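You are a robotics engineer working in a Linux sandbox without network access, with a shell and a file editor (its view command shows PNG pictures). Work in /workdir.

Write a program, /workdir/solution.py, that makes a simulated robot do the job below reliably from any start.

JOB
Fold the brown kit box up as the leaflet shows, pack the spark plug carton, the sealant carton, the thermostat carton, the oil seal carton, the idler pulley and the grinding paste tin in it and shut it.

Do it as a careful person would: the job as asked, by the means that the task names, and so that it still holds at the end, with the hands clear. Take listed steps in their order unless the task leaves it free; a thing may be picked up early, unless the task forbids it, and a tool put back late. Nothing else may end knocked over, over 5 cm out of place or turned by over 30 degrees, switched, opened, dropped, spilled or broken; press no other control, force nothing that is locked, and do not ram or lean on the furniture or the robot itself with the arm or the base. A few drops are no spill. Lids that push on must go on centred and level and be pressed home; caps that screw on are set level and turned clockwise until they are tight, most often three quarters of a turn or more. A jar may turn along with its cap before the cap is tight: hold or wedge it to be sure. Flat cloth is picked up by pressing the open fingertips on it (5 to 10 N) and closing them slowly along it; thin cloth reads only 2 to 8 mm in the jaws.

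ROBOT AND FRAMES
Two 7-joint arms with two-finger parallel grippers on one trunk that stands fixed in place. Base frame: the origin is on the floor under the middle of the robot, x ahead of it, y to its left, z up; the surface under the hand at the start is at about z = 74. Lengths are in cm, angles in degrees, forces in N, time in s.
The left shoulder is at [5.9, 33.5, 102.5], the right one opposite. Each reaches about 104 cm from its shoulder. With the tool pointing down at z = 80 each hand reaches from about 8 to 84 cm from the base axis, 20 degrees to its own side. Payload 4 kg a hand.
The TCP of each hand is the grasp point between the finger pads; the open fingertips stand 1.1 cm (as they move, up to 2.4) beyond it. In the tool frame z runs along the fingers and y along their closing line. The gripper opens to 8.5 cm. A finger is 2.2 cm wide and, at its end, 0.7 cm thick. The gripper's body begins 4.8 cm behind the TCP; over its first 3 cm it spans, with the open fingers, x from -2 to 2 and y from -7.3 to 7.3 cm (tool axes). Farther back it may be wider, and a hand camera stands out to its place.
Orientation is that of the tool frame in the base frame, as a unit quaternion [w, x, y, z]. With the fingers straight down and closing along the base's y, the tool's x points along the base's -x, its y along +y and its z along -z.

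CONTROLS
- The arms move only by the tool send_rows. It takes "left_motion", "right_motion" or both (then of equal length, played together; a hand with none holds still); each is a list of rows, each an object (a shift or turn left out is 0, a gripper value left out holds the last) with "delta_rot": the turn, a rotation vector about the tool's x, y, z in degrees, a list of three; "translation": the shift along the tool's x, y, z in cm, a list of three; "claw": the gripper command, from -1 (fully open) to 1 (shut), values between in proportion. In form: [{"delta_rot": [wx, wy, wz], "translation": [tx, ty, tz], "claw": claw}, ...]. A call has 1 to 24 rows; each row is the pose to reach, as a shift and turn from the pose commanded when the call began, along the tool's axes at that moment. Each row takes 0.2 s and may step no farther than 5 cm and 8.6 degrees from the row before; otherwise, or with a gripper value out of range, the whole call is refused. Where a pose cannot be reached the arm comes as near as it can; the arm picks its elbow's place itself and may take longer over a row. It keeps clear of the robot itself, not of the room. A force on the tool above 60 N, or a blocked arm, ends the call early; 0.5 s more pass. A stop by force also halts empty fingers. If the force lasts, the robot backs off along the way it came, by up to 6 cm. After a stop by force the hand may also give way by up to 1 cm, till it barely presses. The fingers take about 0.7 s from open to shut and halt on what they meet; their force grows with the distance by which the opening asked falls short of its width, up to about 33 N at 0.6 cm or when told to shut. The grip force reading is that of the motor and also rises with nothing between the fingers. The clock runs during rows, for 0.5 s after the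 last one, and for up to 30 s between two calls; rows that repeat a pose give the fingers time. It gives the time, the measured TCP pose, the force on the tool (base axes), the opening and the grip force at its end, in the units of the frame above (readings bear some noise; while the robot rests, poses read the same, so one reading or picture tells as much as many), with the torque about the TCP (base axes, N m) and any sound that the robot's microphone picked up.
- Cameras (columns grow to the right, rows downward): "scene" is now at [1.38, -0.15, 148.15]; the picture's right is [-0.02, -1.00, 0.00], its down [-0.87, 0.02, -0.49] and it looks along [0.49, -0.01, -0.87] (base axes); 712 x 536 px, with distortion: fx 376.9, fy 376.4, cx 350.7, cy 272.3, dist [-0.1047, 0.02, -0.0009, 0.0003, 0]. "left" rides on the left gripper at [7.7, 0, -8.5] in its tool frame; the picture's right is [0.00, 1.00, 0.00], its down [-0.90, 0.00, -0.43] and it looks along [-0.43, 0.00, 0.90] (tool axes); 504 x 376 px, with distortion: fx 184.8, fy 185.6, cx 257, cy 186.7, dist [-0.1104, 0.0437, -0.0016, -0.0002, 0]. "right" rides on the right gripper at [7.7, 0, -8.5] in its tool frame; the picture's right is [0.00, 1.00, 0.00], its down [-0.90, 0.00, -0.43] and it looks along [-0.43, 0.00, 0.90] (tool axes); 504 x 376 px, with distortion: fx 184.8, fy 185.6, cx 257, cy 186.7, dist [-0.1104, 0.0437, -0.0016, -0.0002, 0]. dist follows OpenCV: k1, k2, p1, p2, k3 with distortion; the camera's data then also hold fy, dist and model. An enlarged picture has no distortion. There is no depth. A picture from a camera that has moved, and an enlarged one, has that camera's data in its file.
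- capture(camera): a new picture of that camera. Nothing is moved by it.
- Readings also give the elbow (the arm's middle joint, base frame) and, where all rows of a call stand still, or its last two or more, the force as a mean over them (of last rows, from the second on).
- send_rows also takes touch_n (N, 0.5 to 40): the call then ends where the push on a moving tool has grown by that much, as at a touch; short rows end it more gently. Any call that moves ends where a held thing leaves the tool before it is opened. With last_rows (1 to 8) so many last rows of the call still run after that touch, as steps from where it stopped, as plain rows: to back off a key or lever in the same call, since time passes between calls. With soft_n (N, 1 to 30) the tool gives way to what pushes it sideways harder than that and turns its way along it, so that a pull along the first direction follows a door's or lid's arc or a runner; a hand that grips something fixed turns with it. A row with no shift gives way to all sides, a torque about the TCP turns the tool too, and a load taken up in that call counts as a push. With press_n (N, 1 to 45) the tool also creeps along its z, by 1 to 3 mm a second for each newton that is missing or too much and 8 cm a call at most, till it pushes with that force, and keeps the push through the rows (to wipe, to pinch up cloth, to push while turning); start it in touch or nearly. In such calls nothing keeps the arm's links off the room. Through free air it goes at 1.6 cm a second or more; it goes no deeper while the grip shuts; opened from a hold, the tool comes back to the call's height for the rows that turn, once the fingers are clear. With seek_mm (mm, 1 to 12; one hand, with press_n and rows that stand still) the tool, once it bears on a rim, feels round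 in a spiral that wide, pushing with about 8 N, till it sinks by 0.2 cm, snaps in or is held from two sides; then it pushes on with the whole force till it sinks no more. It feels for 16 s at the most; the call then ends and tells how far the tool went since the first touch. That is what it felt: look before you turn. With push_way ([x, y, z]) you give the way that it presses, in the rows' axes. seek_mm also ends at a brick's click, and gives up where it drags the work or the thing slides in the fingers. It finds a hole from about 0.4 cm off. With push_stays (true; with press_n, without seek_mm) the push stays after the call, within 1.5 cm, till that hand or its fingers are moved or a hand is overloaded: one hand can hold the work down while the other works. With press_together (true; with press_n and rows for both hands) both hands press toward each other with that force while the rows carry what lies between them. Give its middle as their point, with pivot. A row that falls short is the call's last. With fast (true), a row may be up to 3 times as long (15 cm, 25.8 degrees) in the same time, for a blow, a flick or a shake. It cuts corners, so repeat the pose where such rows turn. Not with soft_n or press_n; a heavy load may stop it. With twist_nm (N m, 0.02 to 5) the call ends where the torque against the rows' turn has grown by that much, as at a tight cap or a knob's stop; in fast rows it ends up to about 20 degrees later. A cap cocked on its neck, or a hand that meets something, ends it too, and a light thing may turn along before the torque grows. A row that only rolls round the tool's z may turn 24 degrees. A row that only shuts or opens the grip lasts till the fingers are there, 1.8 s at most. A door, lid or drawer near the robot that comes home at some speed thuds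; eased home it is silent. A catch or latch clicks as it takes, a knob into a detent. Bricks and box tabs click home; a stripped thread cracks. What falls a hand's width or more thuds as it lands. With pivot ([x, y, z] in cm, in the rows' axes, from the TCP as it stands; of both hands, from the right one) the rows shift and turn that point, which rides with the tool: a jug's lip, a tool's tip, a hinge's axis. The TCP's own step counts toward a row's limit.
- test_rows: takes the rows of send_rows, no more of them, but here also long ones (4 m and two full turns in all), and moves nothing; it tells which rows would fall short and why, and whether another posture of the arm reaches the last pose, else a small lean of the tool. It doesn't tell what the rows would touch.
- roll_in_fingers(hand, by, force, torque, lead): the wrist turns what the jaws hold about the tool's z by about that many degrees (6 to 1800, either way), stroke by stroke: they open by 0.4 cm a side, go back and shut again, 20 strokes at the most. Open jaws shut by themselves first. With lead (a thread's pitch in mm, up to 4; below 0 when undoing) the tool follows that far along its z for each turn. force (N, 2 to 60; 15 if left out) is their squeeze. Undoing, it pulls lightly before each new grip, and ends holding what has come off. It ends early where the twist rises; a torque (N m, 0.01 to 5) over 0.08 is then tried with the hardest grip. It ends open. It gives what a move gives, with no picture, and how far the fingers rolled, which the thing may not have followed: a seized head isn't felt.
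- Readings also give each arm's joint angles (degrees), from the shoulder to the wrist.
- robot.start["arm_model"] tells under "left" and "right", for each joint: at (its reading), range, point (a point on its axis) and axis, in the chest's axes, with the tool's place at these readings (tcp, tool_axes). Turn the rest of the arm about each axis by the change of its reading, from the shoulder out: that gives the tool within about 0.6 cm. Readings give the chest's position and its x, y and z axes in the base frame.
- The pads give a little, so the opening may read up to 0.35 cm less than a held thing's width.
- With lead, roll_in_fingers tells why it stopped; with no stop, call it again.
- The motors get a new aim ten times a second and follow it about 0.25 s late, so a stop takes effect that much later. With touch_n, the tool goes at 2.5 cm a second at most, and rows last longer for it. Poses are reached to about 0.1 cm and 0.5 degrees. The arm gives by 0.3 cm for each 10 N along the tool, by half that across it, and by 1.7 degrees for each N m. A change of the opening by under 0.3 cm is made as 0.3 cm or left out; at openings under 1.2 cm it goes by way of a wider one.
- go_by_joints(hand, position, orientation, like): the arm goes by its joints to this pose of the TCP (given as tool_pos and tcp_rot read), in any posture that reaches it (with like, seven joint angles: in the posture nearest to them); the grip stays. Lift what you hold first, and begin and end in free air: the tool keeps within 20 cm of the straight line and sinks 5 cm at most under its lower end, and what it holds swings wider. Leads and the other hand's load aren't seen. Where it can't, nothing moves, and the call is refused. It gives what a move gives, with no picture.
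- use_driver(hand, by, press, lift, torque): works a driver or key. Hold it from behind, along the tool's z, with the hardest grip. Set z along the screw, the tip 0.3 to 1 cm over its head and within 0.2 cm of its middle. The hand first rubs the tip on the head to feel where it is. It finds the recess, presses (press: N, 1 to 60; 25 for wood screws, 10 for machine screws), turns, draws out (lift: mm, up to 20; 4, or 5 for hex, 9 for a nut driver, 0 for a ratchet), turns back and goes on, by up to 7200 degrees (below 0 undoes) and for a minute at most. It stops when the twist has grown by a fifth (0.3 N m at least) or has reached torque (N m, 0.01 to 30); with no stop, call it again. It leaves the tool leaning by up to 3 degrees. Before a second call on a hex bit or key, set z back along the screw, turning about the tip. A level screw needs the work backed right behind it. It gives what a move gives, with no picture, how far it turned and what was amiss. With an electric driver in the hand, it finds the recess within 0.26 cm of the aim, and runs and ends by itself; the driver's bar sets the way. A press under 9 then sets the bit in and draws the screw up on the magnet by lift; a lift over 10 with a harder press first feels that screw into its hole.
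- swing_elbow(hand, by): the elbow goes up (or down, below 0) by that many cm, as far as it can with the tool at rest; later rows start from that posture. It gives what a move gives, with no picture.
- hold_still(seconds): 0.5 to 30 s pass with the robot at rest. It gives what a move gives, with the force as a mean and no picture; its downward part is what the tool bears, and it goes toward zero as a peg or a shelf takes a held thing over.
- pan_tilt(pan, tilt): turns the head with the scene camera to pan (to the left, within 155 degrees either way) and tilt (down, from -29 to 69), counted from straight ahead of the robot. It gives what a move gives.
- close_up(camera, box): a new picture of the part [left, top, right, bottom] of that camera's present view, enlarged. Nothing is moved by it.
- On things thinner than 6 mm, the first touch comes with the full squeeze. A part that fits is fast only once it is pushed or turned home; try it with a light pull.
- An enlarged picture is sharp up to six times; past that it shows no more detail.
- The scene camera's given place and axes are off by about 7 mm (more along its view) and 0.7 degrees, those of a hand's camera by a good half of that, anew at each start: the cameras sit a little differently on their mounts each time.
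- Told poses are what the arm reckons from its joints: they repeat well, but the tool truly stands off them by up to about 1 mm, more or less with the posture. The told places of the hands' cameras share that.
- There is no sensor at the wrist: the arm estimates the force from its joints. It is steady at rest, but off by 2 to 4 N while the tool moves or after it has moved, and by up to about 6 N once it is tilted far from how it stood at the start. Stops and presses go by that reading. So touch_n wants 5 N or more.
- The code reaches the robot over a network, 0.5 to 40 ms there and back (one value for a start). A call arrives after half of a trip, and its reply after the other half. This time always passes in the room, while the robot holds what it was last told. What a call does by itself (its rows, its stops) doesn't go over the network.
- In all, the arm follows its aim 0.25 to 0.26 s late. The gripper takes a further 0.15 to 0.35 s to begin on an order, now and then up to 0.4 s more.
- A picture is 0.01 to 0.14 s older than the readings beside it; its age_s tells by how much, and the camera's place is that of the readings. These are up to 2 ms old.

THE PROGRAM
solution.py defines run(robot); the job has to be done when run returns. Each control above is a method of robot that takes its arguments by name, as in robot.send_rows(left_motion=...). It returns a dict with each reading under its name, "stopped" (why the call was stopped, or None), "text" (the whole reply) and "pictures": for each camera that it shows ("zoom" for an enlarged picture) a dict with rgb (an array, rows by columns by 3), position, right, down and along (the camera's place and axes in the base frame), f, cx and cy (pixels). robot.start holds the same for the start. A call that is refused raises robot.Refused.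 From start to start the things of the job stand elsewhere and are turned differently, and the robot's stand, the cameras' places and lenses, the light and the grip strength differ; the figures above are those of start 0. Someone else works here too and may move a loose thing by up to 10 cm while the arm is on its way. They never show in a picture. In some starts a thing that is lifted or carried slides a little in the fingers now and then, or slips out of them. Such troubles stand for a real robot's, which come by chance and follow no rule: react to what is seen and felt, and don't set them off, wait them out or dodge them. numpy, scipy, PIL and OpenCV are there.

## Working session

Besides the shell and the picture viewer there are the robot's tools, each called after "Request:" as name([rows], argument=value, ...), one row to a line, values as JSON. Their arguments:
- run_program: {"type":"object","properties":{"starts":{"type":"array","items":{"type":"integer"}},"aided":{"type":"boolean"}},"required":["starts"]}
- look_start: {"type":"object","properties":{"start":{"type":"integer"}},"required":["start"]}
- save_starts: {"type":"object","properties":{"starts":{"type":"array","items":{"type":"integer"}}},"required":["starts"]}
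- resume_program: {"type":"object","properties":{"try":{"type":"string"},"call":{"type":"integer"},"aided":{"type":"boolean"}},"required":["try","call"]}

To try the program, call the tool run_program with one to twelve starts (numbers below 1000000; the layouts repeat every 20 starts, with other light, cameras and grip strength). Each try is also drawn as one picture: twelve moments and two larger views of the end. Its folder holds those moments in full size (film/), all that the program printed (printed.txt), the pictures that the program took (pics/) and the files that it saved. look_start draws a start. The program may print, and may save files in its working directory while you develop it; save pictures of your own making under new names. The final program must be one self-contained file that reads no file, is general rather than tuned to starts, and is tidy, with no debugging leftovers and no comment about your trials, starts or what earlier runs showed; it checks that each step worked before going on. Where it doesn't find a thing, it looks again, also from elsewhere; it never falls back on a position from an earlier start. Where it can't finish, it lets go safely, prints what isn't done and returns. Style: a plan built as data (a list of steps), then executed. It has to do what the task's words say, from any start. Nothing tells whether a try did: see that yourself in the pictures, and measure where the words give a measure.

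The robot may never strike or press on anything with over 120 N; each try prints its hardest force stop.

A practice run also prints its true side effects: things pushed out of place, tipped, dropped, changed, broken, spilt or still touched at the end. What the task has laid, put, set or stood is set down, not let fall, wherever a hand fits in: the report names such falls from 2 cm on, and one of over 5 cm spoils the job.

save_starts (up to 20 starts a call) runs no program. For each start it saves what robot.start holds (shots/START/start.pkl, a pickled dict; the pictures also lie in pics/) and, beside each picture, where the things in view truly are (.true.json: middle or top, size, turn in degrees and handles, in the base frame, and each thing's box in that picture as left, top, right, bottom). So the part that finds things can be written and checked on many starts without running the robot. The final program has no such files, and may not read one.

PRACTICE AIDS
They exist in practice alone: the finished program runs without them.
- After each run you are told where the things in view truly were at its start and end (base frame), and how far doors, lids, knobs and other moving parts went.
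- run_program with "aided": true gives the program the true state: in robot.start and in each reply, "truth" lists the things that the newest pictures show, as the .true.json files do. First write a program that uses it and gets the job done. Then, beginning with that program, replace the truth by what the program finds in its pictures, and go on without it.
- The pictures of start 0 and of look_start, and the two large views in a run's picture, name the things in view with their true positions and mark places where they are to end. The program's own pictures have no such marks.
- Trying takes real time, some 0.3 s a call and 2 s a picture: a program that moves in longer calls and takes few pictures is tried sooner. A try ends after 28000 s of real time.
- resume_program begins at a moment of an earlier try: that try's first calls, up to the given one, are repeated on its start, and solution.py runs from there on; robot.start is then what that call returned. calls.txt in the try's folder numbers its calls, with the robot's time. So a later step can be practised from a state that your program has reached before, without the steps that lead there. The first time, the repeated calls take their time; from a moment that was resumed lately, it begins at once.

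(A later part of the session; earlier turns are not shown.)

View /workdir/runs/002_start0/pics/001_zoom.png

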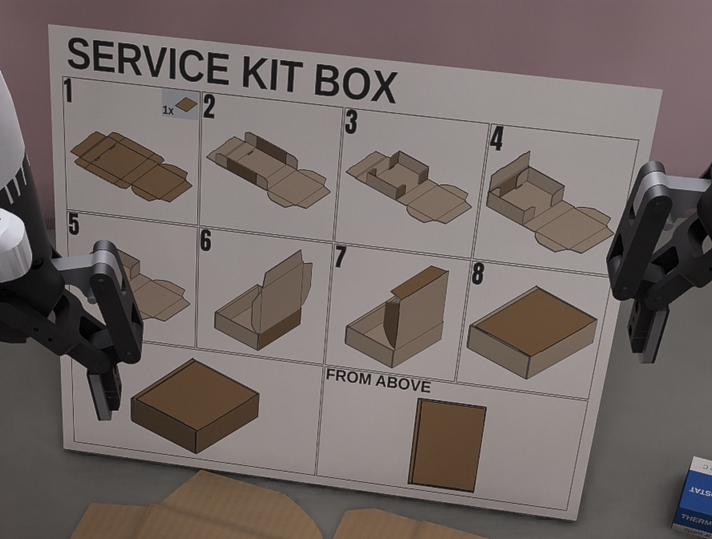

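View /workdir/runs/002_start0/pics/007_zoom.png

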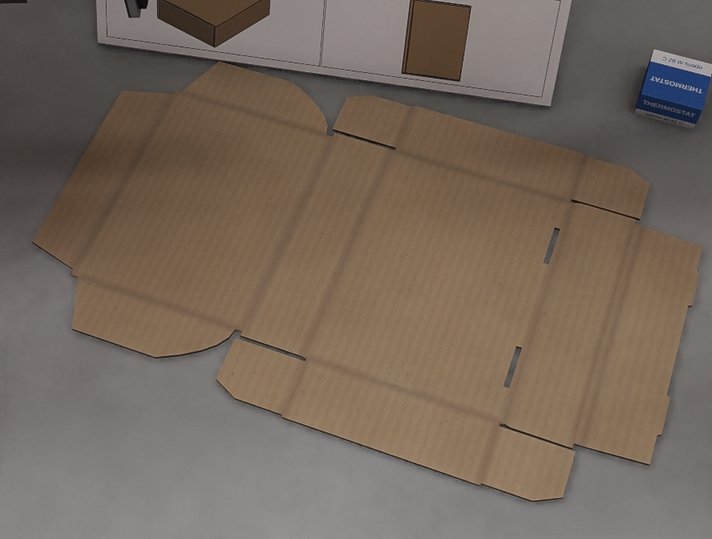

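View /workdir/runs/002_start0/film.png

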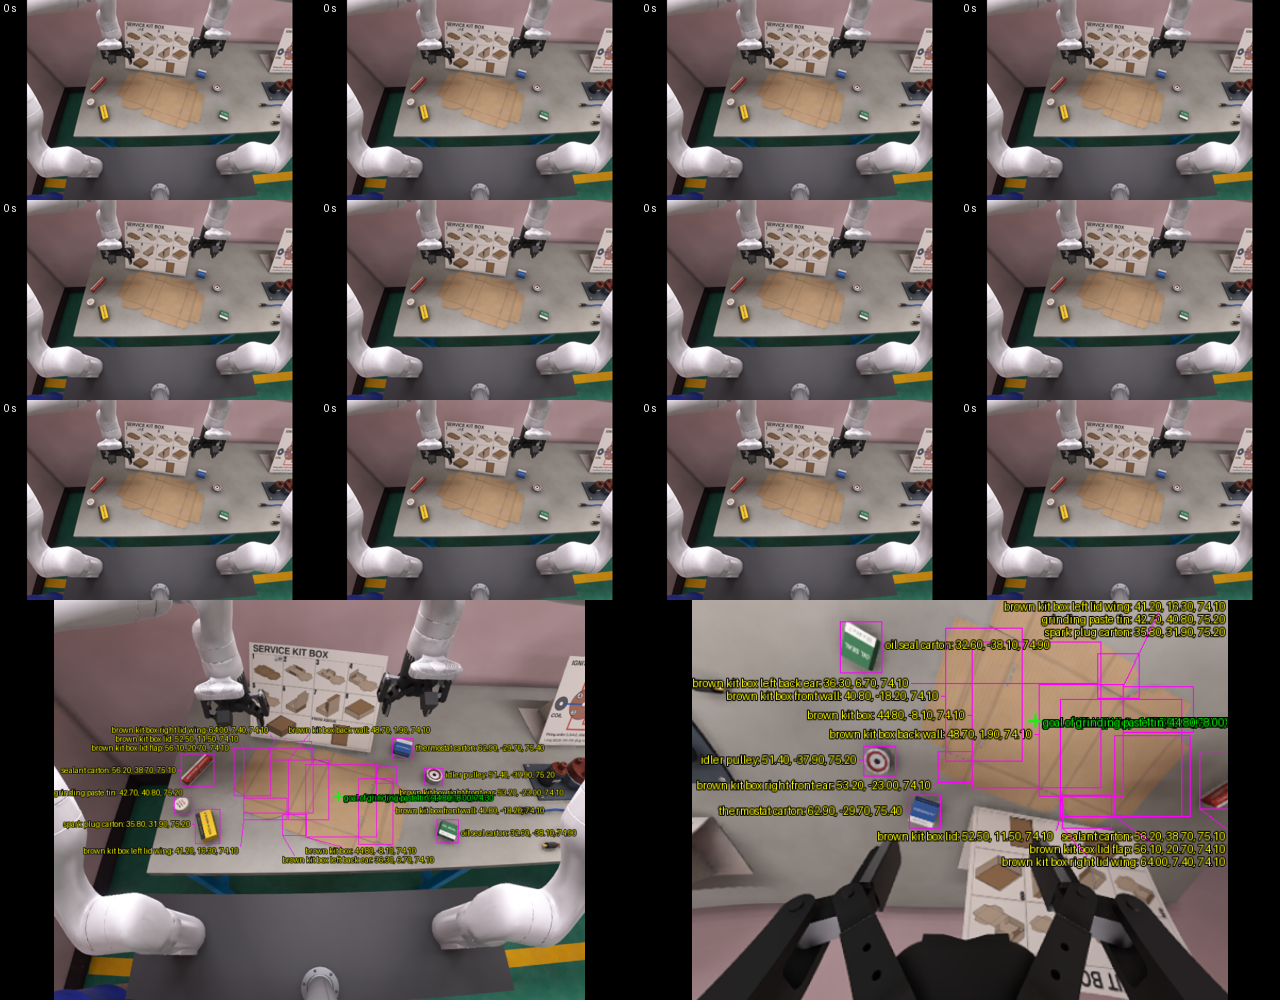

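View /workdir/runs/002_start0/pics/002_zoom.png

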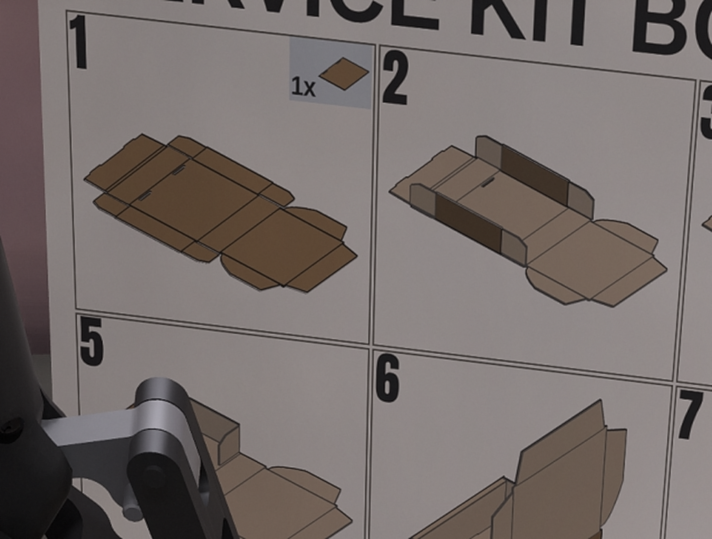

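View /workdir/runs/002_start0/pics/003_zoom.png

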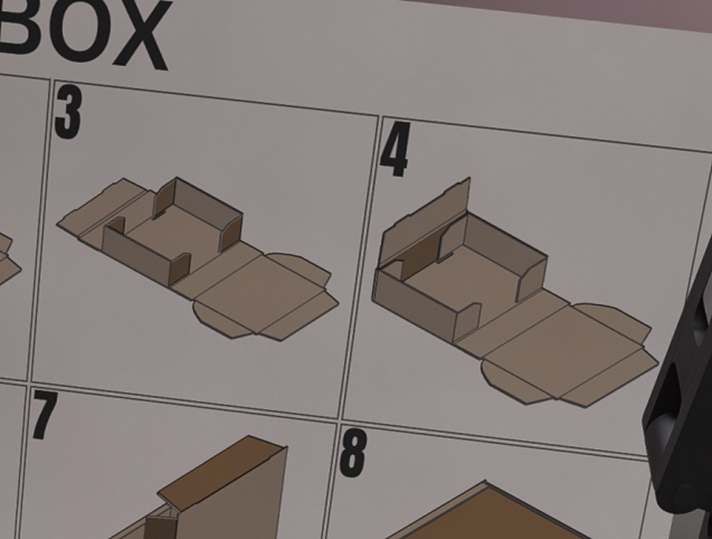

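View /workdir/runs/002_start0/pics/004_zoom.png

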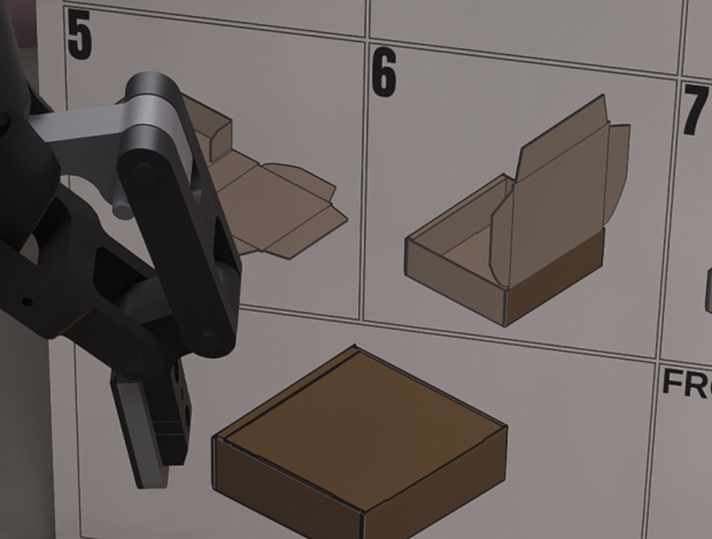

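View /workdir/runs/002_start0/pics/005_zoom.png

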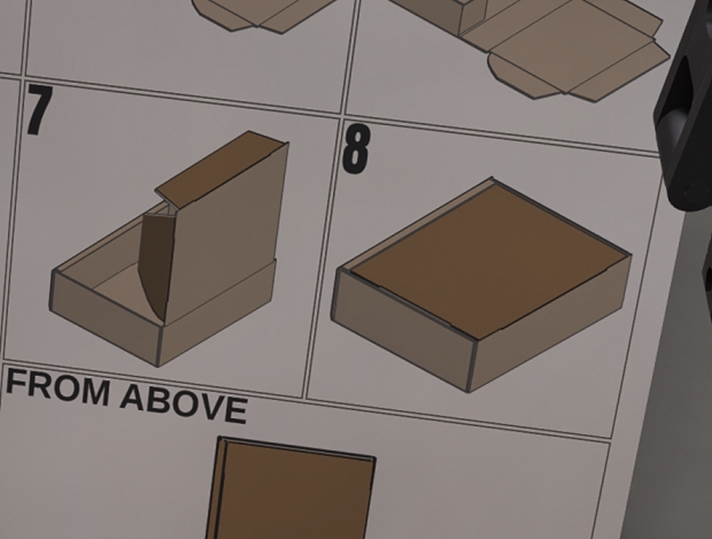

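```bash
cd /workdir; python3 - <<'EOF'
import json,pickle,numpy as np
from PIL import Image
ims=[]
for s in range(20):
    t=json.load(open(f'shots/{s}/pics/000_scene.true.json'))['things']
    print(s,' | '.join(f"{x['name'][:9]} {x.get('centre')} {x.get('size')} {x.get('yaw')}" for x in t if 'size' in x and 'centre' in x))
    print('     ',[x['name'][14:] for x in t if 'moves' in x])
    st=pickle.load(open(f'shots/{s}/start.pkl','rb'))
    ims.append(st['pictures']['scene']['rgb'])
for k in range(2):
    W=Image.new('RGB',(712*3,400*4))
    for i in range(10):
        W.paste(Image.fromarray(ims[k*10+i][30:430]),((i%3)*712,(i//3)*400))
    W.save(f'pics/all{k}.png')
EOF
```

```text
0 brown kit [44.8, -8.1, 74.1] [21.3, 16.3, 0.3] -21.0 | spark plu [35.8, 31.9, 75.2] [8.8, 4.6, 2.4] -159.0 | sealant c [56.2, 38.7, 75.1] [11.8, 2.8, 2.2] 147.0 | thermosta [62.9, -29.7, 75.4] [5.4, 5.4, 2.8] 69.0 | oil seal  [32.6, -38.1, 74.9] [4.8, 4.8, 1.8] -117.0 | idler pul [51.4, -37.9, 75.2] [5.2, 5.2, 2.4] 179.0 | grinding  [42.7, 40.8, 75.2] [4.6, 4.4, 2.5] 43.0
      ['lid flap', 'lid', 'left lid wing', 'back wall', 'right lid wing', 'right front ear', 'left back ear', 'front wall']
1 brown kit [43.4, -9.0, 74.1] [21.3, 16.3, 0.3] 34.0 | spark plu [35.4, 26.9, 75.2] [8.8, 4.6, 2.4] 106.0 | sealant c [59.8, 19.9, 75.1] [11.8, 2.8, 2.2] 33.0 | thermosta [41.8, -51.0, 75.4] [5.4, 5.4, 2.8] -20.0 | oil seal  [57.1, -33.6, 74.9] [4.8, 4.8, 1.8] 37.0 | idler pul [71.4, -40.9, 75.2] [5.2, 5.2, 2.4] 136.0 | grinding  [44.5, 31.5, 75.2] [4.6, 4.4, 2.5] -20.0
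      ['inner wall', 'wall top', 'left front ear', 'front wall', 'right lid wing', 'right back ear', 'lid', 'left side']
2 brown kit [43.5, -12.9, 74.1] [21.3, 16.3, 0.3] 6.0 | spark plu [32.0, 33.9, 75.2] [8.8, 4.6, 2.4] 43.0 | sealant c [48.7, 33.9, 75.1] [11.8, 2.8, 2.2] 84.0 | thermosta [48.9, -40.0, 75.4] [5.4, 5.4, 2.8] -173.0 | oil seal  [38.5, -44.3, 74.9] [4.8, 4.8, 1.8] 148.0 | idler pul [58.8, -38.1, 75.2] [5.2, 5.2, 2.4] 46.0 | grinding  [41.6, 24.8, 75.2] [4.6, 4.4, 2.5] -134.0 | leaflet [72.7, 4.2, 87.3] [42.0, 19.3, 26.5] -86.0
      ['right lid wing', 'lid flap', 'lid', 'right back ear', 'inner wall', 'wall top', 'front wall']
3 brown kit [55.3, -21.7, 74.1] [21.3, 16.3, 0.3] 28.0 | spark plu [51.0, 21.3, 75.2] [8.8, 4.6, 2.4] -13.0 | sealant c [50.4, 32.1, 75.1] [11.8, 2.8, 2.2] -15.0 | thermosta [56.6, -49.1, 75.4] [5.4, 5.4, 2.8] 117.0 | oil seal  [68.9, -42.3, 74.9] [4.8, 4.8, 1.8] -153.0 | idler pul [63.8, -57.9, 75.2] [5.2, 5.2, 2.4] -91.0 | grinding  [65.3, 28.4, 75.2] [4.6, 4.4, 2.5] -121.0
      ['left front ear', 'left side', 'lid flap', 'wall top', 'front wall', 'inner wall', 'lid', 'right lid wing']
4 brown kit [52.6, -18.4, 74.1] [21.3, 16.3, 0.3] -24.0 | spark plu [41.2, 30.6, 75.2] [8.8, 4.6, 2.4] -8.0 | sealant c [67.8, 24.9, 75.1] [11.8, 2.8, 2.2] 10.0 | thermosta [37.0, -36.9, 75.4] [5.4, 5.4, 2.8] 75.0 | oil seal  [36.8, -50.5, 74.9] [4.8, 4.8, 1.8] 4.0 | idler pul [57.4, -42.1, 75.2] [5.2, 5.2, 2.4] 60.0 | grinding  [41.6, 8.5, 75.2] [4.6, 4.4, 2.5] -104.0
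      ['left lid wing', 'left back ear', 'lid', 'back wall', 'inner wall', 'left side', 'right front ear', 'lid flap']
5 brown kit [50.0, -20.9, 74.1] [21.3, 16.3, 0.3] -12.0 | spark plu [65.2, 23.8, 75.2] [8.8, 4.6, 2.4] -71.0 | sealant c [54.7, 24.1, 75.1] [11.8, 2.8, 2.2] -97.0 | thermosta [56.2, -52.5, 75.4] [5.4, 5.4, 2.8] 129.0 | oil seal  [43.7, -49.4, 74.9] [4.8, 4.8, 1.8] 57.0 | idler pul [68.8, -46.6, 75.2] [5.2, 5.2, 2.4] -12.0 | grinding  [45.4, 22.4, 75.2] [4.6, 4.4, 2.5] 24.0
      ['left lid wing', 'lid', 'lid flap', 'left back ear', 'back wall', 'front wall', 'wall top', 'inner wall']
6 brown kit [56.6, -18.3, 74.1] [21.3, 16.3, 0.3] 8.0 | spark plu [78.9, 15.0, 75.2] [8.8, 4.6, 2.4] 132.0 | sealant c [68.5, 20.7, 75.1] [11.8, 2.8, 2.2] 109.0 | thermosta [55.4, -50.5, 75.4] [5.4, 5.4, 2.8] -131.0 | oil seal  [53.6, -59.8, 74.9] [4.8, 4.8, 1.8] 144.0 | idler pul [82.5, -51.2, 75.2] [5.2, 5.2, 2.4] -98.0 | grinding  [49.2, 21.5, 75.2] [4.6, 4.4, 2.5] 165.0 | short boo [46.8, -83.7, 74.9] [1.8, 1.8, 4.3] 0.0
      ['lid flap', 'lid', 'right lid wing', 'back wall', 'left lid wing', 'right back ear', 'left back ear']
7 brown kit [55.9, 3.7, 74.1] [21.3, 16.3, 0.3] 34.0 | spark plu [60.8, 42.0, 75.2] [8.8, 4.6, 2.4] -91.0 | sealant c [46.9, 43.9, 75.1] [11.8, 2.8, 2.2] 68.0 | thermosta [50.4, -29.0, 75.4] [5.4, 5.4, 2.8] 66.0 | oil seal  [77.6, -24.1, 74.9] [4.8, 4.8, 1.8] -83.0 | idler pul [71.6, -32.0, 75.2] [5.2, 5.2, 2.4] 51.0 | grinding  [61.8, 32.9, 75.2] [4.6, 4.4, 2.5] 26.0
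      ['left front ear', 'left side', 'wall top', 'inner wall', 'front wall', 'lid', 'right lid wing', 'back wall']
8 brown kit [57.3, -7.8, 74.1] [21.3, 16.3, 0.3] -12.0 | spark plu [50.3, 32.0, 75.2] [8.8, 4.6, 2.4] -80.0 | sealant c [82.1, 26.1, 75.1] [11.8, 2.8, 2.2] 116.0 | thermosta [42.3, -30.4, 75.4] [5.4, 5.4, 2.8] -28.0 | oil seal  [47.0, -42.9, 74.9] [4.8, 4.8, 1.8] 136.0 | idler pul [72.9, -37.5, 75.2] [5.2, 5.2, 2.4] 147.0 | grinding  [60.2, 37.0, 75.2] [4.6, 4.4, 2.5] -136.0
      ['inner wall', 'wall top', 'front wall', 'right front ear', 'left lid wing', 'left front ear', 'lid', 'lid flap']
9 brown kit [58.5, -17.3, 74.1] [21.3, 16.3, 0.3] 14.0 | spark plu [50.8, 20.8, 75.2] [8.8, 4.6, 2.4] -2.0 | sealant c [71.3, 21.0, 75.1] [11.8, 2.8, 2.2] 82.0 | thermosta [37.0, -42.3, 75.4] [5.4, 5.4, 2.8] -9.0 | oil seal  [46.6, -50.3, 74.9] [4.8, 4.8, 1.8] 143.0 | idler pul [62.1, -45.8, 75.2] [5.2, 5.2, 2.4] -51.0 | grinding  [50.0, 31.2, 75.2] [4.6, 4.4, 2.5] 3.0
      ['left lid wing', 'lid', 'lid flap', 'left back ear', 'back wall', 'right lid wing', 'left front ear', 'left side']
10 brown kit [44.5, -7.0, 74.1] [21.3, 16.3, 0.3] 7.0 | spark plu [34.7, 29.8, 75.2] [8.8, 4.6, 2.4] 170.0 | sealant c [60.3, 31.9, 75.1] [11.8, 2.8, 2.2] -80.0 | thermosta [38.7, -40.7, 75.4] [5.4, 5.4, 2.8] 18.0 | oil seal  [46.8, -35.7, 74.9] [4.8, 4.8, 1.8] 6.0 | idler pul [59.6, -36.3, 75.2] [5.2, 5.2, 2.4] -179.0 | grinding  [40.4, 40.0, 75.2] [4.6, 4.4, 2.5] -179.0
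      ['right lid wing', 'inner wall', 'wall top', 'lid', 'front wall', 'right back ear', 'lid flap', 'back wall']
11 brown kit [55.6, -14.3, 74.1] [21.3, 16.3, 0.3] 16.0 | spark plu [46.3, 27.3, 75.2] [8.8, 4.6, 2.4] -53.0 | sealant c [73.1, 21.4, 75.1] [11.8, 2.8, 2.2] -67.0 | thermosta [41.2, -46.2, 75.4] [5.4, 5.4, 2.8] -171.0 | oil seal  [55.2, -51.7, 74.9] [4.8, 4.8, 1.8] 145.0 | idler pul [38.3, -35.0, 75.2] [5.2, 5.2, 2.4] -41.0 | grinding  [57.1, 38.4, 75.2] [4.6, 4.4, 2.5] -174.0
      ['lid flap', 'lid', 'right lid wing', 'left front ear', 'back wall', 'left lid wing', 'right back ear', 'left side']
12 brown kit [46.7, -7.9, 74.1] [21.3, 16.3, 0.3] 18.0 | spark plu [67.2, 40.7, 75.2] [8.8, 4.6, 2.4] 2.0 | sealant c [39.8, 31.3, 75.1] [11.8, 2.8, 2.2] 30.0 | thermosta [61.3, -35.1, 75.4] [5.4, 5.4, 2.8] -148.0 | oil seal  [35.4, -34.8, 74.9] [4.8, 4.8, 1.8] -37.0 | idler pul [27.6, -22.5, 75.2] [5.2, 5.2, 2.4] 102.0 | grinding  [47.4, 40.7, 75.2] [4.6, 4.4, 2.5] 56.0
      ['right lid wing', 'lid flap', 'lid', 'right back ear', 'wall top', 'inner wall', 'front wall', 'back wall']
13 brown kit [54.2, -9.8, 74.1] [21.3, 16.3, 0.3] -16.0 | spark plu [33.9, 20.4, 75.2] [8.8, 4.6, 2.4] 150.0 | sealant c [70.5, 26.9, 75.1] [11.8, 2.8, 2.2] -173.0 | thermosta [46.5, -51.8, 75.4] [5.4, 5.4, 2.8] -62.0 | oil seal  [46.7, -33.0, 74.9] [4.8, 4.8, 1.8] -148.0 | idler pul [60.9, -54.7, 75.2] [5.2, 5.2, 2.4] -82.0 | grinding  [47.0, 29.8, 75.2] [4.6, 4.4, 2.5] 78.0
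      ['inner wall', 'wall top', 'left lid wing', 'front wall', 'lid', 'lid flap', 'left back ear', 'right front ear']
14 brown kit [51.3, -8.8, 74.1] [21.3, 16.3, 0.3] 0.0 | spark plu [46.2, 29.4, 75.2] [8.8, 4.6, 2.4] 51.0 | sealant c [78.3, 13.9, 75.1] [11.8, 2.8, 2.2] -90.0 | thermosta [51.9, -34.8, 75.4] [5.4, 5.4, 2.8] 114.0 | oil seal  [50.4, -45.0, 74.9] [4.8, 4.8, 1.8] -107.0 | idler pul [72.3, -51.9, 75.2] [5.2, 5.2, 2.4] 116.0 | grinding  [73.8, 28.5, 75.2] [4.6, 4.4, 2.5] -51.0
      ['lid', 'inner wall', 'lid flap', 'wall top', 'right lid wing', 'back wall', 'left lid wing', 'front wall']
15 brown kit [54.8, -5.9, 74.1] [21.3, 16.3, 0.3] 4.0 | spark plu [83.3, 24.9, 75.2] [8.8, 4.6, 2.4] 76.0 | sealant c [64.7, 34.8, 75.1] [11.8, 2.8, 2.2] 55.0 | thermosta [85.9, -36.7, 75.4] [5.4, 5.4, 2.8] 34.0 | oil seal  [77.8, -48.6, 74.9] [4.8, 4.8, 1.8] 93.0 | idler pul [63.1, -38.1, 75.2] [5.2, 5.2, 2.4] -107.0 | grinding  [49.6, 37.4, 75.2] [4.6, 4.4, 2.5] -113.0
      ['lid', 'lid flap', 'back wall', 'left lid wing', 'right lid wing', 'inner wall', 'left back ear', 'wall top']
16 brown kit [64.0, -15.6, 74.1] [21.3, 16.3, 0.3] 5.0 | spark plu [50.0, 26.3, 75.2] [8.8, 4.6, 2.4] 63.0 | sealant c [63.5, 25.0, 75.1] [11.8, 2.8, 2.2] -12.0 | thermosta [53.6, -53.8, 75.4] [5.4, 5.4, 2.8] -66.0 | oil seal  [51.3, -42.4, 74.9] [4.8, 4.8, 1.8] 133.0 | idler pul [66.3, -43.6, 75.2] [5.2, 5.2, 2.4] -29.0 | grinding  [49.5, 37.5, 75.2] [4.6, 4.4, 2.5] -41.0
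      ['left lid wing', 'lid flap', 'lid', 'left back ear', 'back wall', 'right lid wing', 'left front ear', 'left side']
17 brown kit [57.2, -3.2, 74.1] [21.3, 16.3, 0.3] -17.0 | spark plu [57.5, 33.7, 75.2] [8.8, 4.6, 2.4] 176.0 | sealant c [54.1, 44.6, 75.1] [11.8, 2.8, 2.2] -112.0 | thermosta [54.4, -34.4, 75.4] [5.4, 5.4, 2.8] 141.0 | oil seal  [72.4, -26.3, 74.9] [4.8, 4.8, 1.8] 57.0 | idler pul [80.9, -28.0, 75.2] [5.2, 5.2, 2.4] 97.0 | grinding  [66.3, 46.8, 75.2] [4.6, 4.4, 2.5] 40.0
      ['inner wall', 'wall top', 'front wall', 'left front ear', 'right front ear', 'left lid wing', 'left back ear', 'left side']
18 brown kit [59.2, -15.2, 74.1] [21.3, 16.3, 0.3] 3.0 | spark plu [66.8, 23.4, 75.2] [8.8, 4.6, 2.4] -100.0 | sealant c [77.7, 19.1, 75.1] [11.8, 2.8, 2.2] -153.0 | thermosta [57.8, -60.2, 75.4] [5.4, 5.4, 2.8] -71.0 | oil seal  [59.2, -44.7, 74.9] [4.8, 4.8, 1.8] -124.0 | idler pul [81.6, -49.3, 75.2] [5.2, 5.2, 2.4] 38.0 | grinding  [57.4, 25.8, 75.2] [4.6, 4.4, 2.5] 67.0
      ['left lid wing', 'left back ear', 'lid', 'lid flap', 'back wall', 'left front ear', 'left side', 'wall top']
19 brown kit [54.2, -25.7, 74.1] [21.3, 16.3, 0.3] 7.0 | spark plu [71.6, 24.5, 75.2] [8.8, 4.6, 2.4] 169.0 | sealant c [58.5, 17.2, 75.1] [11.8, 2.8, 2.2] 33.0 | thermosta [69.5, -53.6, 75.4] [5.4, 5.4, 2.8] 145.0 | oil seal  [46.6, -56.5, 74.9] [4.8, 4.8, 1.8] 161.0 | idler pul [59.3, -52.8, 75.2] [5.2, 5.2, 2.4] 126.0 | grinding  [47.5, 26.3, 75.2] [4.6, 4.4, 2.5] 91.0
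      ['left lid wing', 'lid flap', 'lid', 'left back ear', 'back wall', 'left front ear', 'right lid wing', 'inner wall']
```

View /workdir/pics/all0.png

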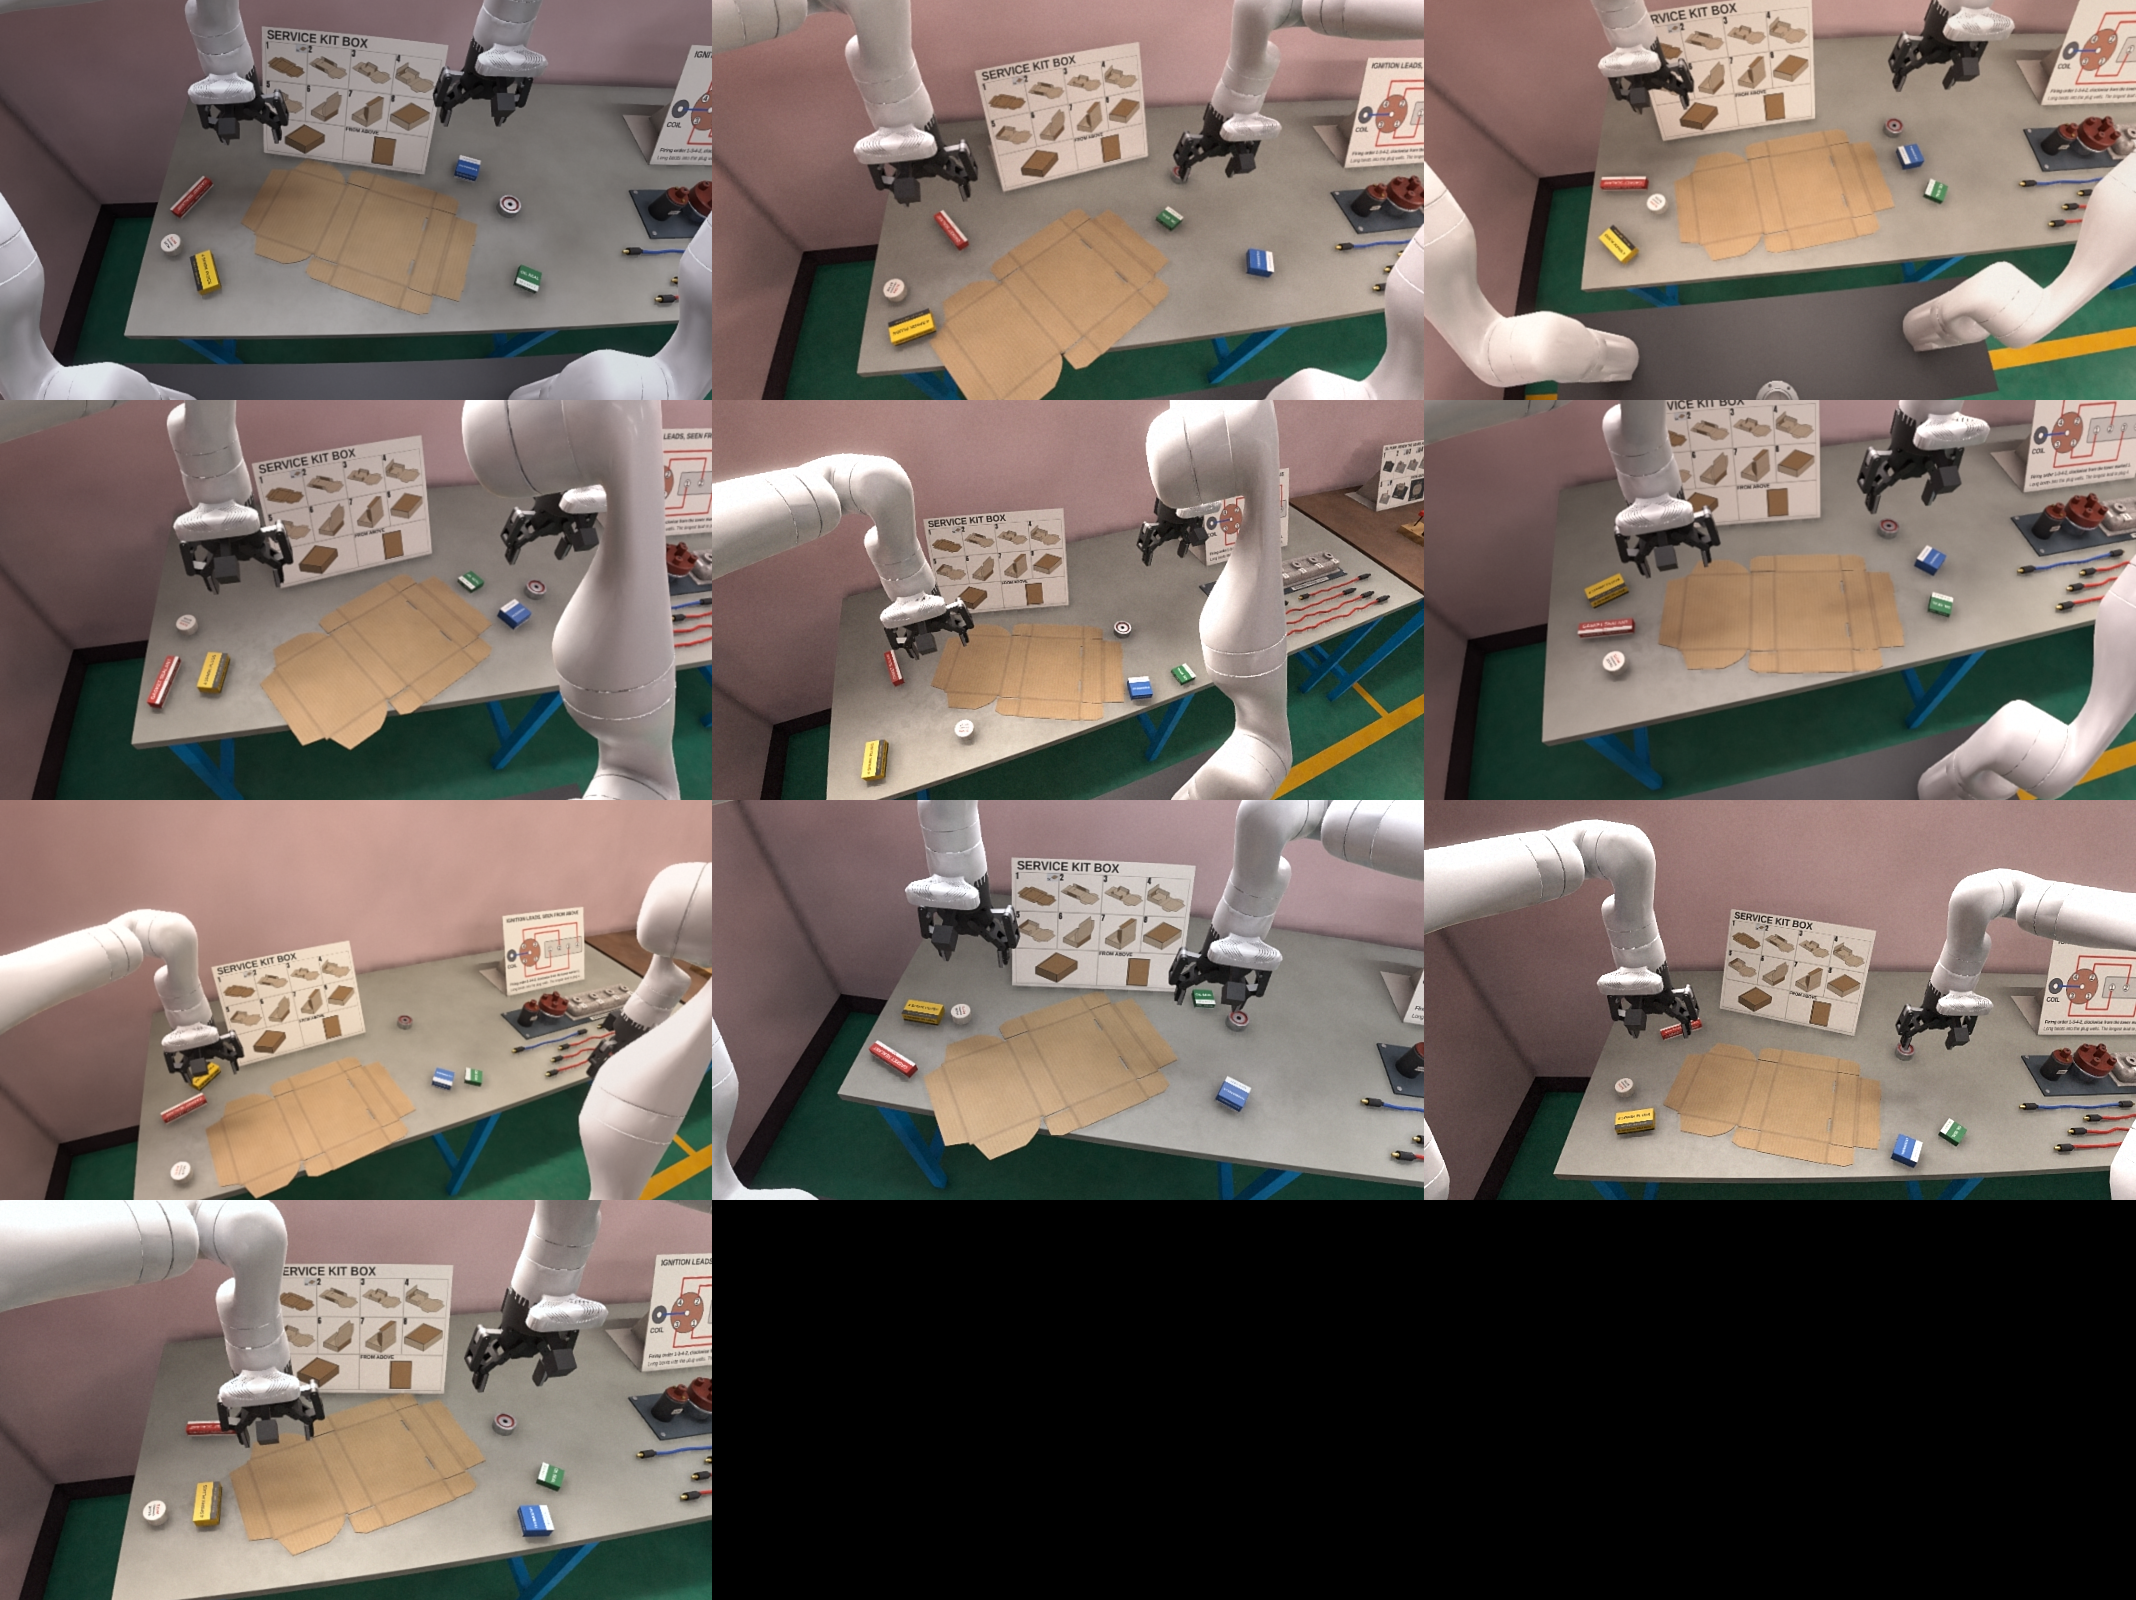

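View /workdir/pics/all1.png

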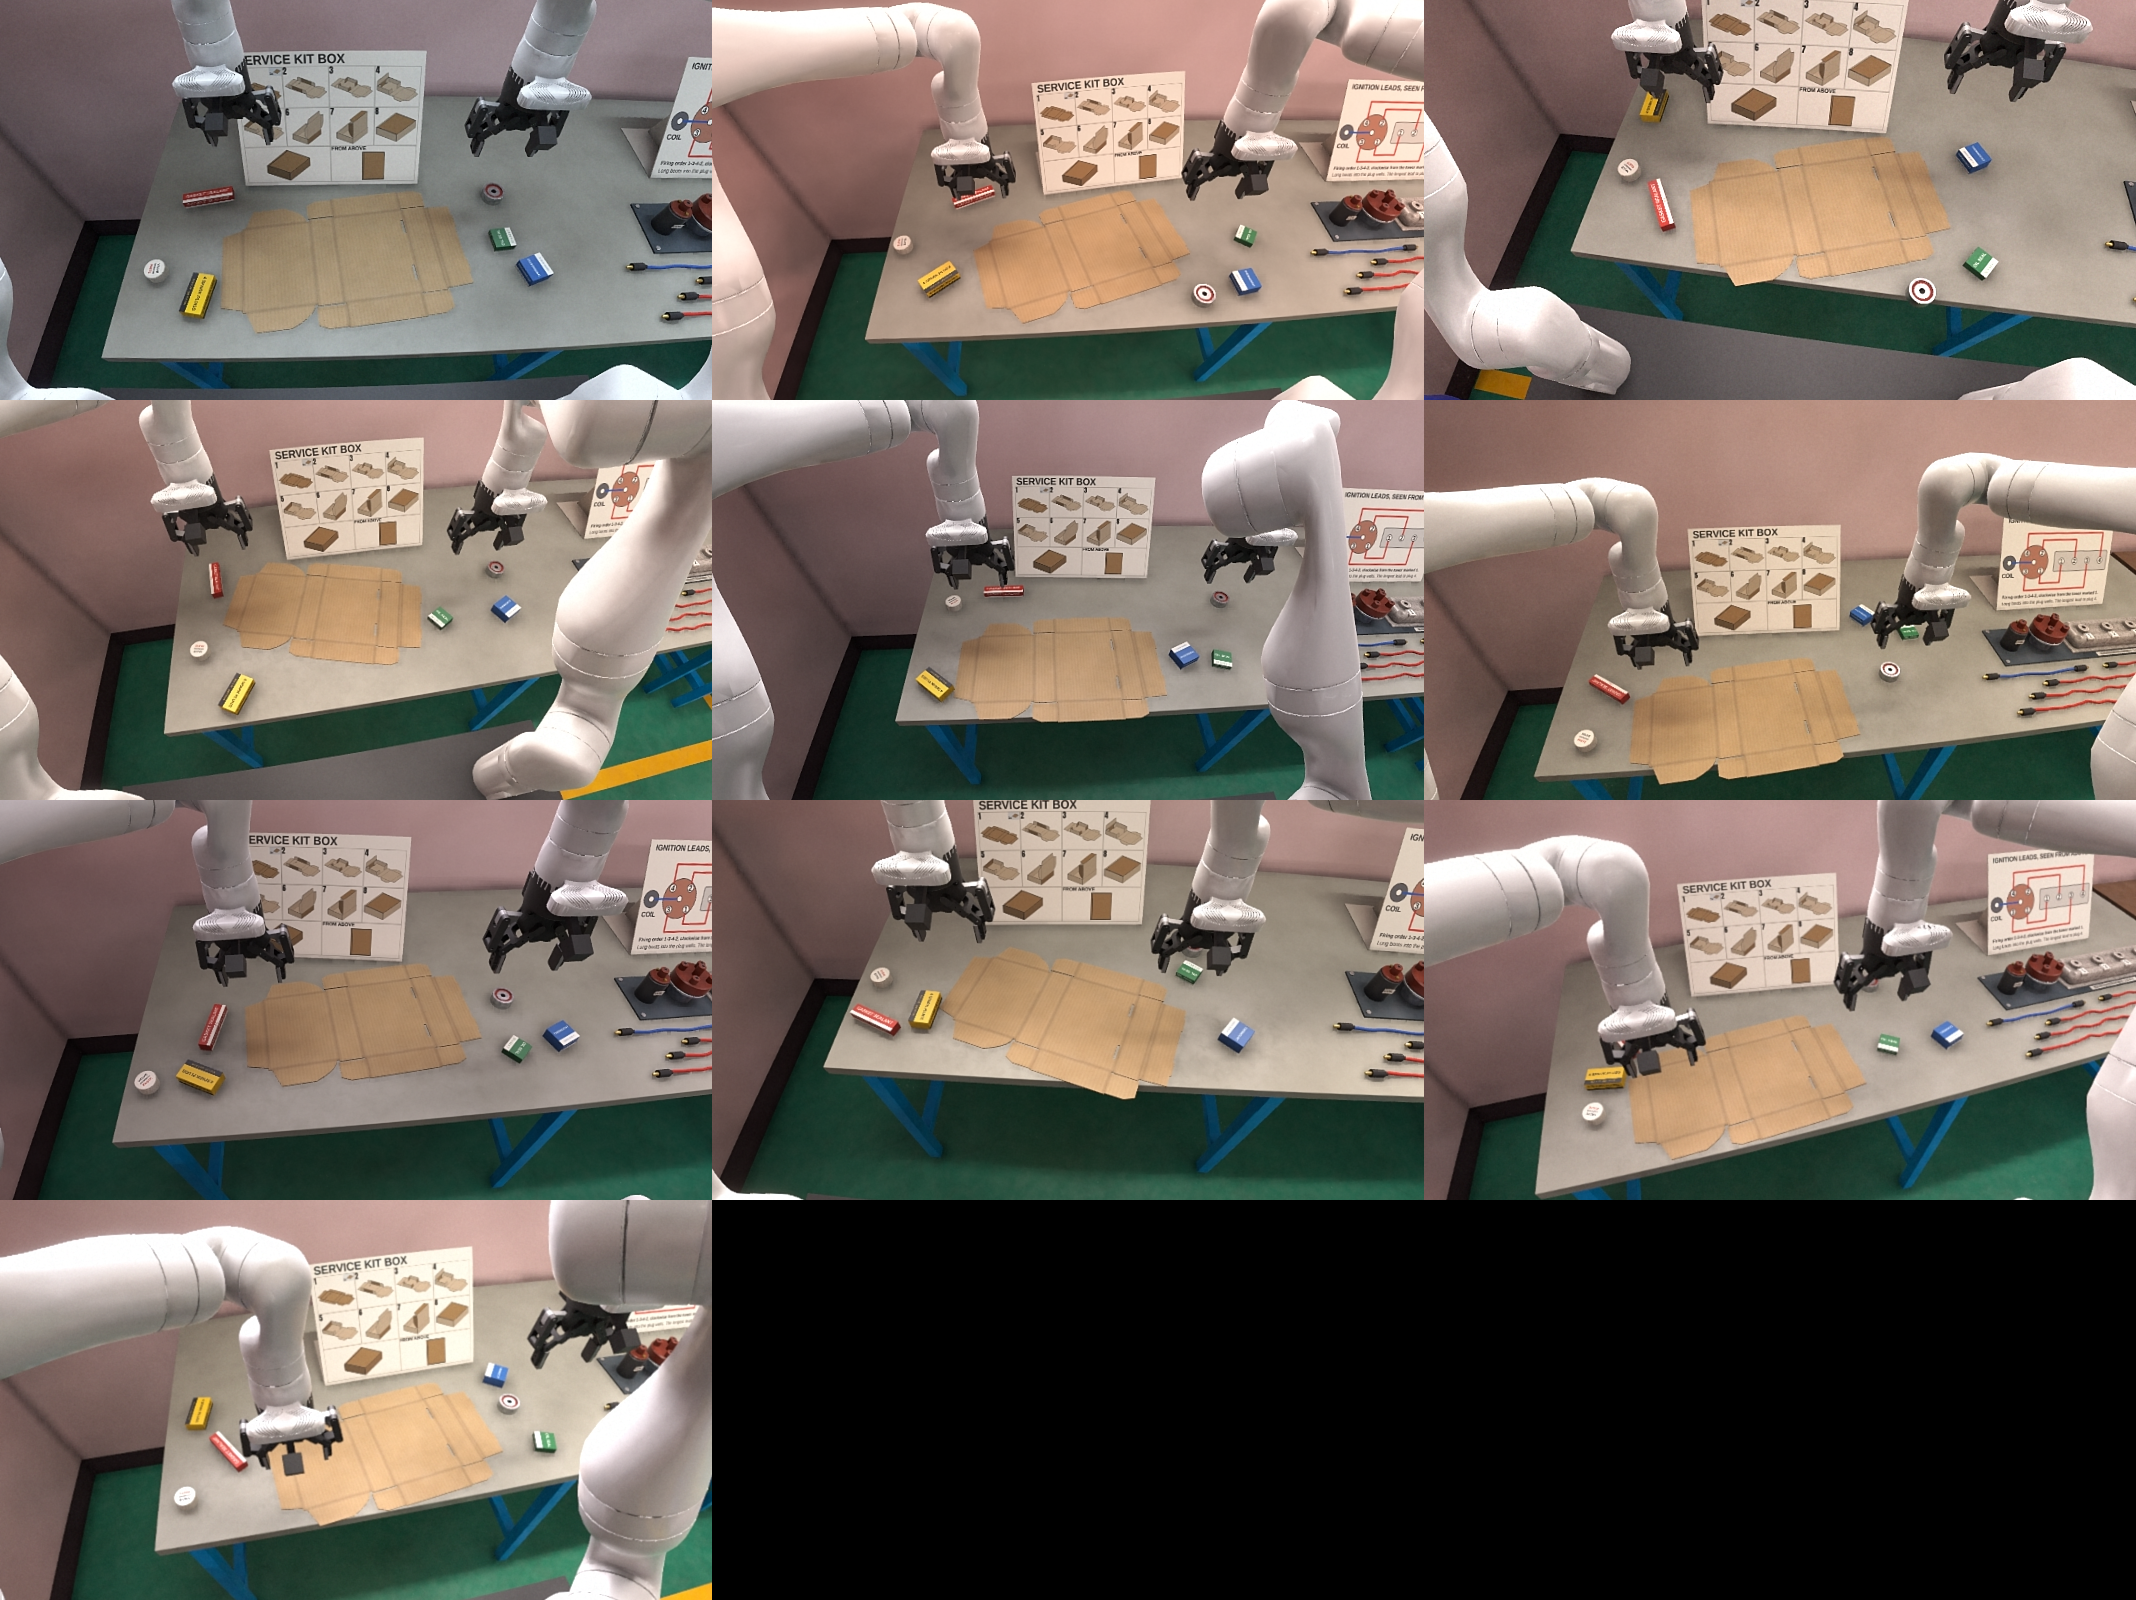

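```bash
cd /workdir; python3 - <<'EOF'
import json,pickle,numpy as np,collections
acc=collections.defaultdict(list)
for s in range(20):
  for cam in ['scene','left','right']:
    t=json.load(open(f'shots/{s}/pics/000_{cam}.true.json'))['things']
    b=[x for x in t if x['name']=='brown kit box']
    if not b: continue
    b=b[0]
    c=np.array(b['centre']);a=np.radians(b['yaw']);R=np.array([[np.cos(a),np.sin(a),0],[-np.sin(a),np.cos(a),0],[0,0,1]])
    for x in t:
        if 'moves' in x:
            h=x.get('handles',[[np.nan]*3])[0]
            acc[x['name']].append(np.r_[R@(x['centre']-c),R@(x['pivot']-c),R@x['axis'],R@(h-c),x['shut_open']])
        elif 'inside' in x['name']:
            acc[x['name']].append(np.r_[R@(x['top']-c),x['size']])
        elif not 'size' in x or x['name'].split()[0] not in 'brown spark sealant thermostat oil idler grinding':
            print(s,cam,x)
np.set_printoptions(precision=2,suppress=True,linewidth=200)
for k,v in sorted(acc.items()): print(k[14:].ljust(18),len(v),np.mean(v,0))
EOF
```

```text
2 scene {'name': 'leaflet', 'centre': [72.7, 4.2, 87.3], 'size': [42.0, 19.3, 26.5], 'yaw': -86.0, 'tilt': 0, 'foot_top_z': [74.0, 100.5], 'box': [219, 22, 391, 171]}
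2 left {'name': 'leaflet', 'centre': [72.7, 4.2, 87.3], 'size': [42.0, 19.3, 26.5], 'yaw': -86.0, 'tilt': 0, 'foot_top_z': [74.0, 100.5], 'box': [-59, 201, 324, 545]}
2 right {'name': 'leaflet', 'centre': [72.7, 4.2, 87.3], 'size': [42.0, 19.3, 26.5], 'yaw': -86.0, 'tilt': 0, 'foot_top_z': [74.0, 100.5], 'box': [304, 209, 855, 513]}
6 scene {'name': 'short boot', 'centre': [46.8, -83.7, 74.9], 'size': [1.8, 1.8, 4.3], 'yaw': 0.0, 'tilt': 90, 'foot_top_z': [73.8, 76.0], 'box': [545, 299, 559, 307]}
6 left {'name': 'short boot', 'centre': [46.8, -83.7, 74.9], 'size': [1.8, 1.8, 4.3], 'yaw': 0.0, 'tilt': 90, 'foot_top_z': [73.8, 76.0]}
6 right {'name': 'short boot', 'centre': [46.8, -83.7, 74.9], 'size': [1.8, 1.8, 4.3], 'yaw': 0.0, 'tilt': 90, 'foot_top_z': [73.8, 76.0], 'box': [194, 222, 219, 232]}
back wall          42 [ 0.02 10.83  0.    0.02  8.16  0.    1.   -0.    0.     nan   nan   nan 90.    0.  ]
front wall         36 [ -0.02 -10.82   0.01  -0.02  -8.15   0.    -1.     0.     0.      nan    nan    nan  90.     0.  ]
inner wall         42 [ -0.02 -16.74   0.01  -0.03 -14.13   0.01  -1.     0.     0.    -0.03 -18.56   0.01  90.     0.  ]
inside             60 [-0.01  0.18  0.2  18.6  12.6 ]
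left back ear      33 [-13.3   10.76   0.   -13.37   7.83   0.     1.     0.     0.   -12.26  13.01   0.    90.     0.  ]
left front ear     30 [-13.3  -10.75   0.   -13.36  -7.82   0.    -1.    -0.     0.   -12.23 -13.01   0.    90.     0.  ]
left lid wing      42 [-12.22  21.47   0.   -10.16  21.15   0.     0.     1.     0.   -13.86  22.73   0.    90.     0.  ]
left side          27 [-13.3    0.01   0.   -10.62  -0.     0.    -0.     1.     0.      nan    nan    nan  90.     0.  ]
lid                57 [ 0.02 21.13  0.    0.01 13.48  0.    1.   -0.    0.     nan   nan   nan 90.    0.  ]
lid flap           51 [ 0.04 30.99  0.    0.03 28.76  0.    1.   -0.    0.    0.03 32.46  0.   90.    0.  ]
right back ear     18 [13.37 10.71  0.   13.4   7.78  0.    1.   -0.    0.   12.95 12.96  0.   90.    0.  ]
right front ear    15 [ 13.29 -10.78   0.    13.34  -7.83   0.    -1.     0.     0.    12.84 -13.04   0.    90.     0.  ]
right lid wing     42 [12.28 21.46  0.   10.23 21.12  0.   -0.   -1.    0.   13.95 22.68  0.   90.    0.  ]
wall top           39 [  0.   -13.81   0.01  -0.01 -13.46   0.01  -1.     0.     0.      nan    nan    nan  90.     0.  ]
```

```bash
cd /workdir; pip list 2>/dev/null | head -40; cat runs/002_start0/pics/007_zoom.json; cat runs/002_start0/calls.txt; python3 - <<'EOF'
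import json,numpy as np,cv2
c=json.load(open('runs/002_start0/pics/007_zoom.json'));im=cv2.imread('runs/002_start0/pics/007_zoom.png')
S=26
xs=np.arange(18,-18,-1/S);ys=np.arange(35,-22,-1/S)
X,Y=np.meshgrid(xs,ys,indexing='ij')
a=np.radians(-21.3)
P=np.stack([44.8+X*np.cos(a)-Y*np.sin(a),-8.1+X*np.sin(a)+Y*np.cos(a),74.3+0*X],-1)-c['position']
z=P@c['along'];u=c['f']*(P@c['right'])/z+c['cx'];v=c['f']*(P@c['down'])/z+c['cy']
o=cv2.remap(im,u.astype('f4'),v.astype('f4'),cv2.INTER_CUBIC)
o=cv2.convertScaleAbs(o,alpha=1.5)
for x in range(-15,16,5):
    cv2.line(o,(0,int((18-x)*S)),(o.shape[1],int((18-x)*S)),(255,0,0),1)
for y in range(-20,36,5):
    cv2.line(o,(int((35-y)*S),0),(int((35-y)*S),o.shape[0]),(255,0,0),1)
cv2.imwrite('pics/rect.png',o)
EOF
```

```text
{"position": [1.38, -0.15, 148.15], "right": [-0.0206, -0.9998, 0.0], "down": [-0.8718, 0.018, -0.4896], "along": [0.4895, -0.0101, -0.872], "f": 1054.9, "cx": 343.6, "cy": 297.2, "age_s": 0.054}1 0.0 s close_up
2 0.1 s close_up
3 0.1 s close_up
4 0.2 s close_up
5 0.2 s close_up
6 0.3 s close_up
7 0.3 s close_up
```

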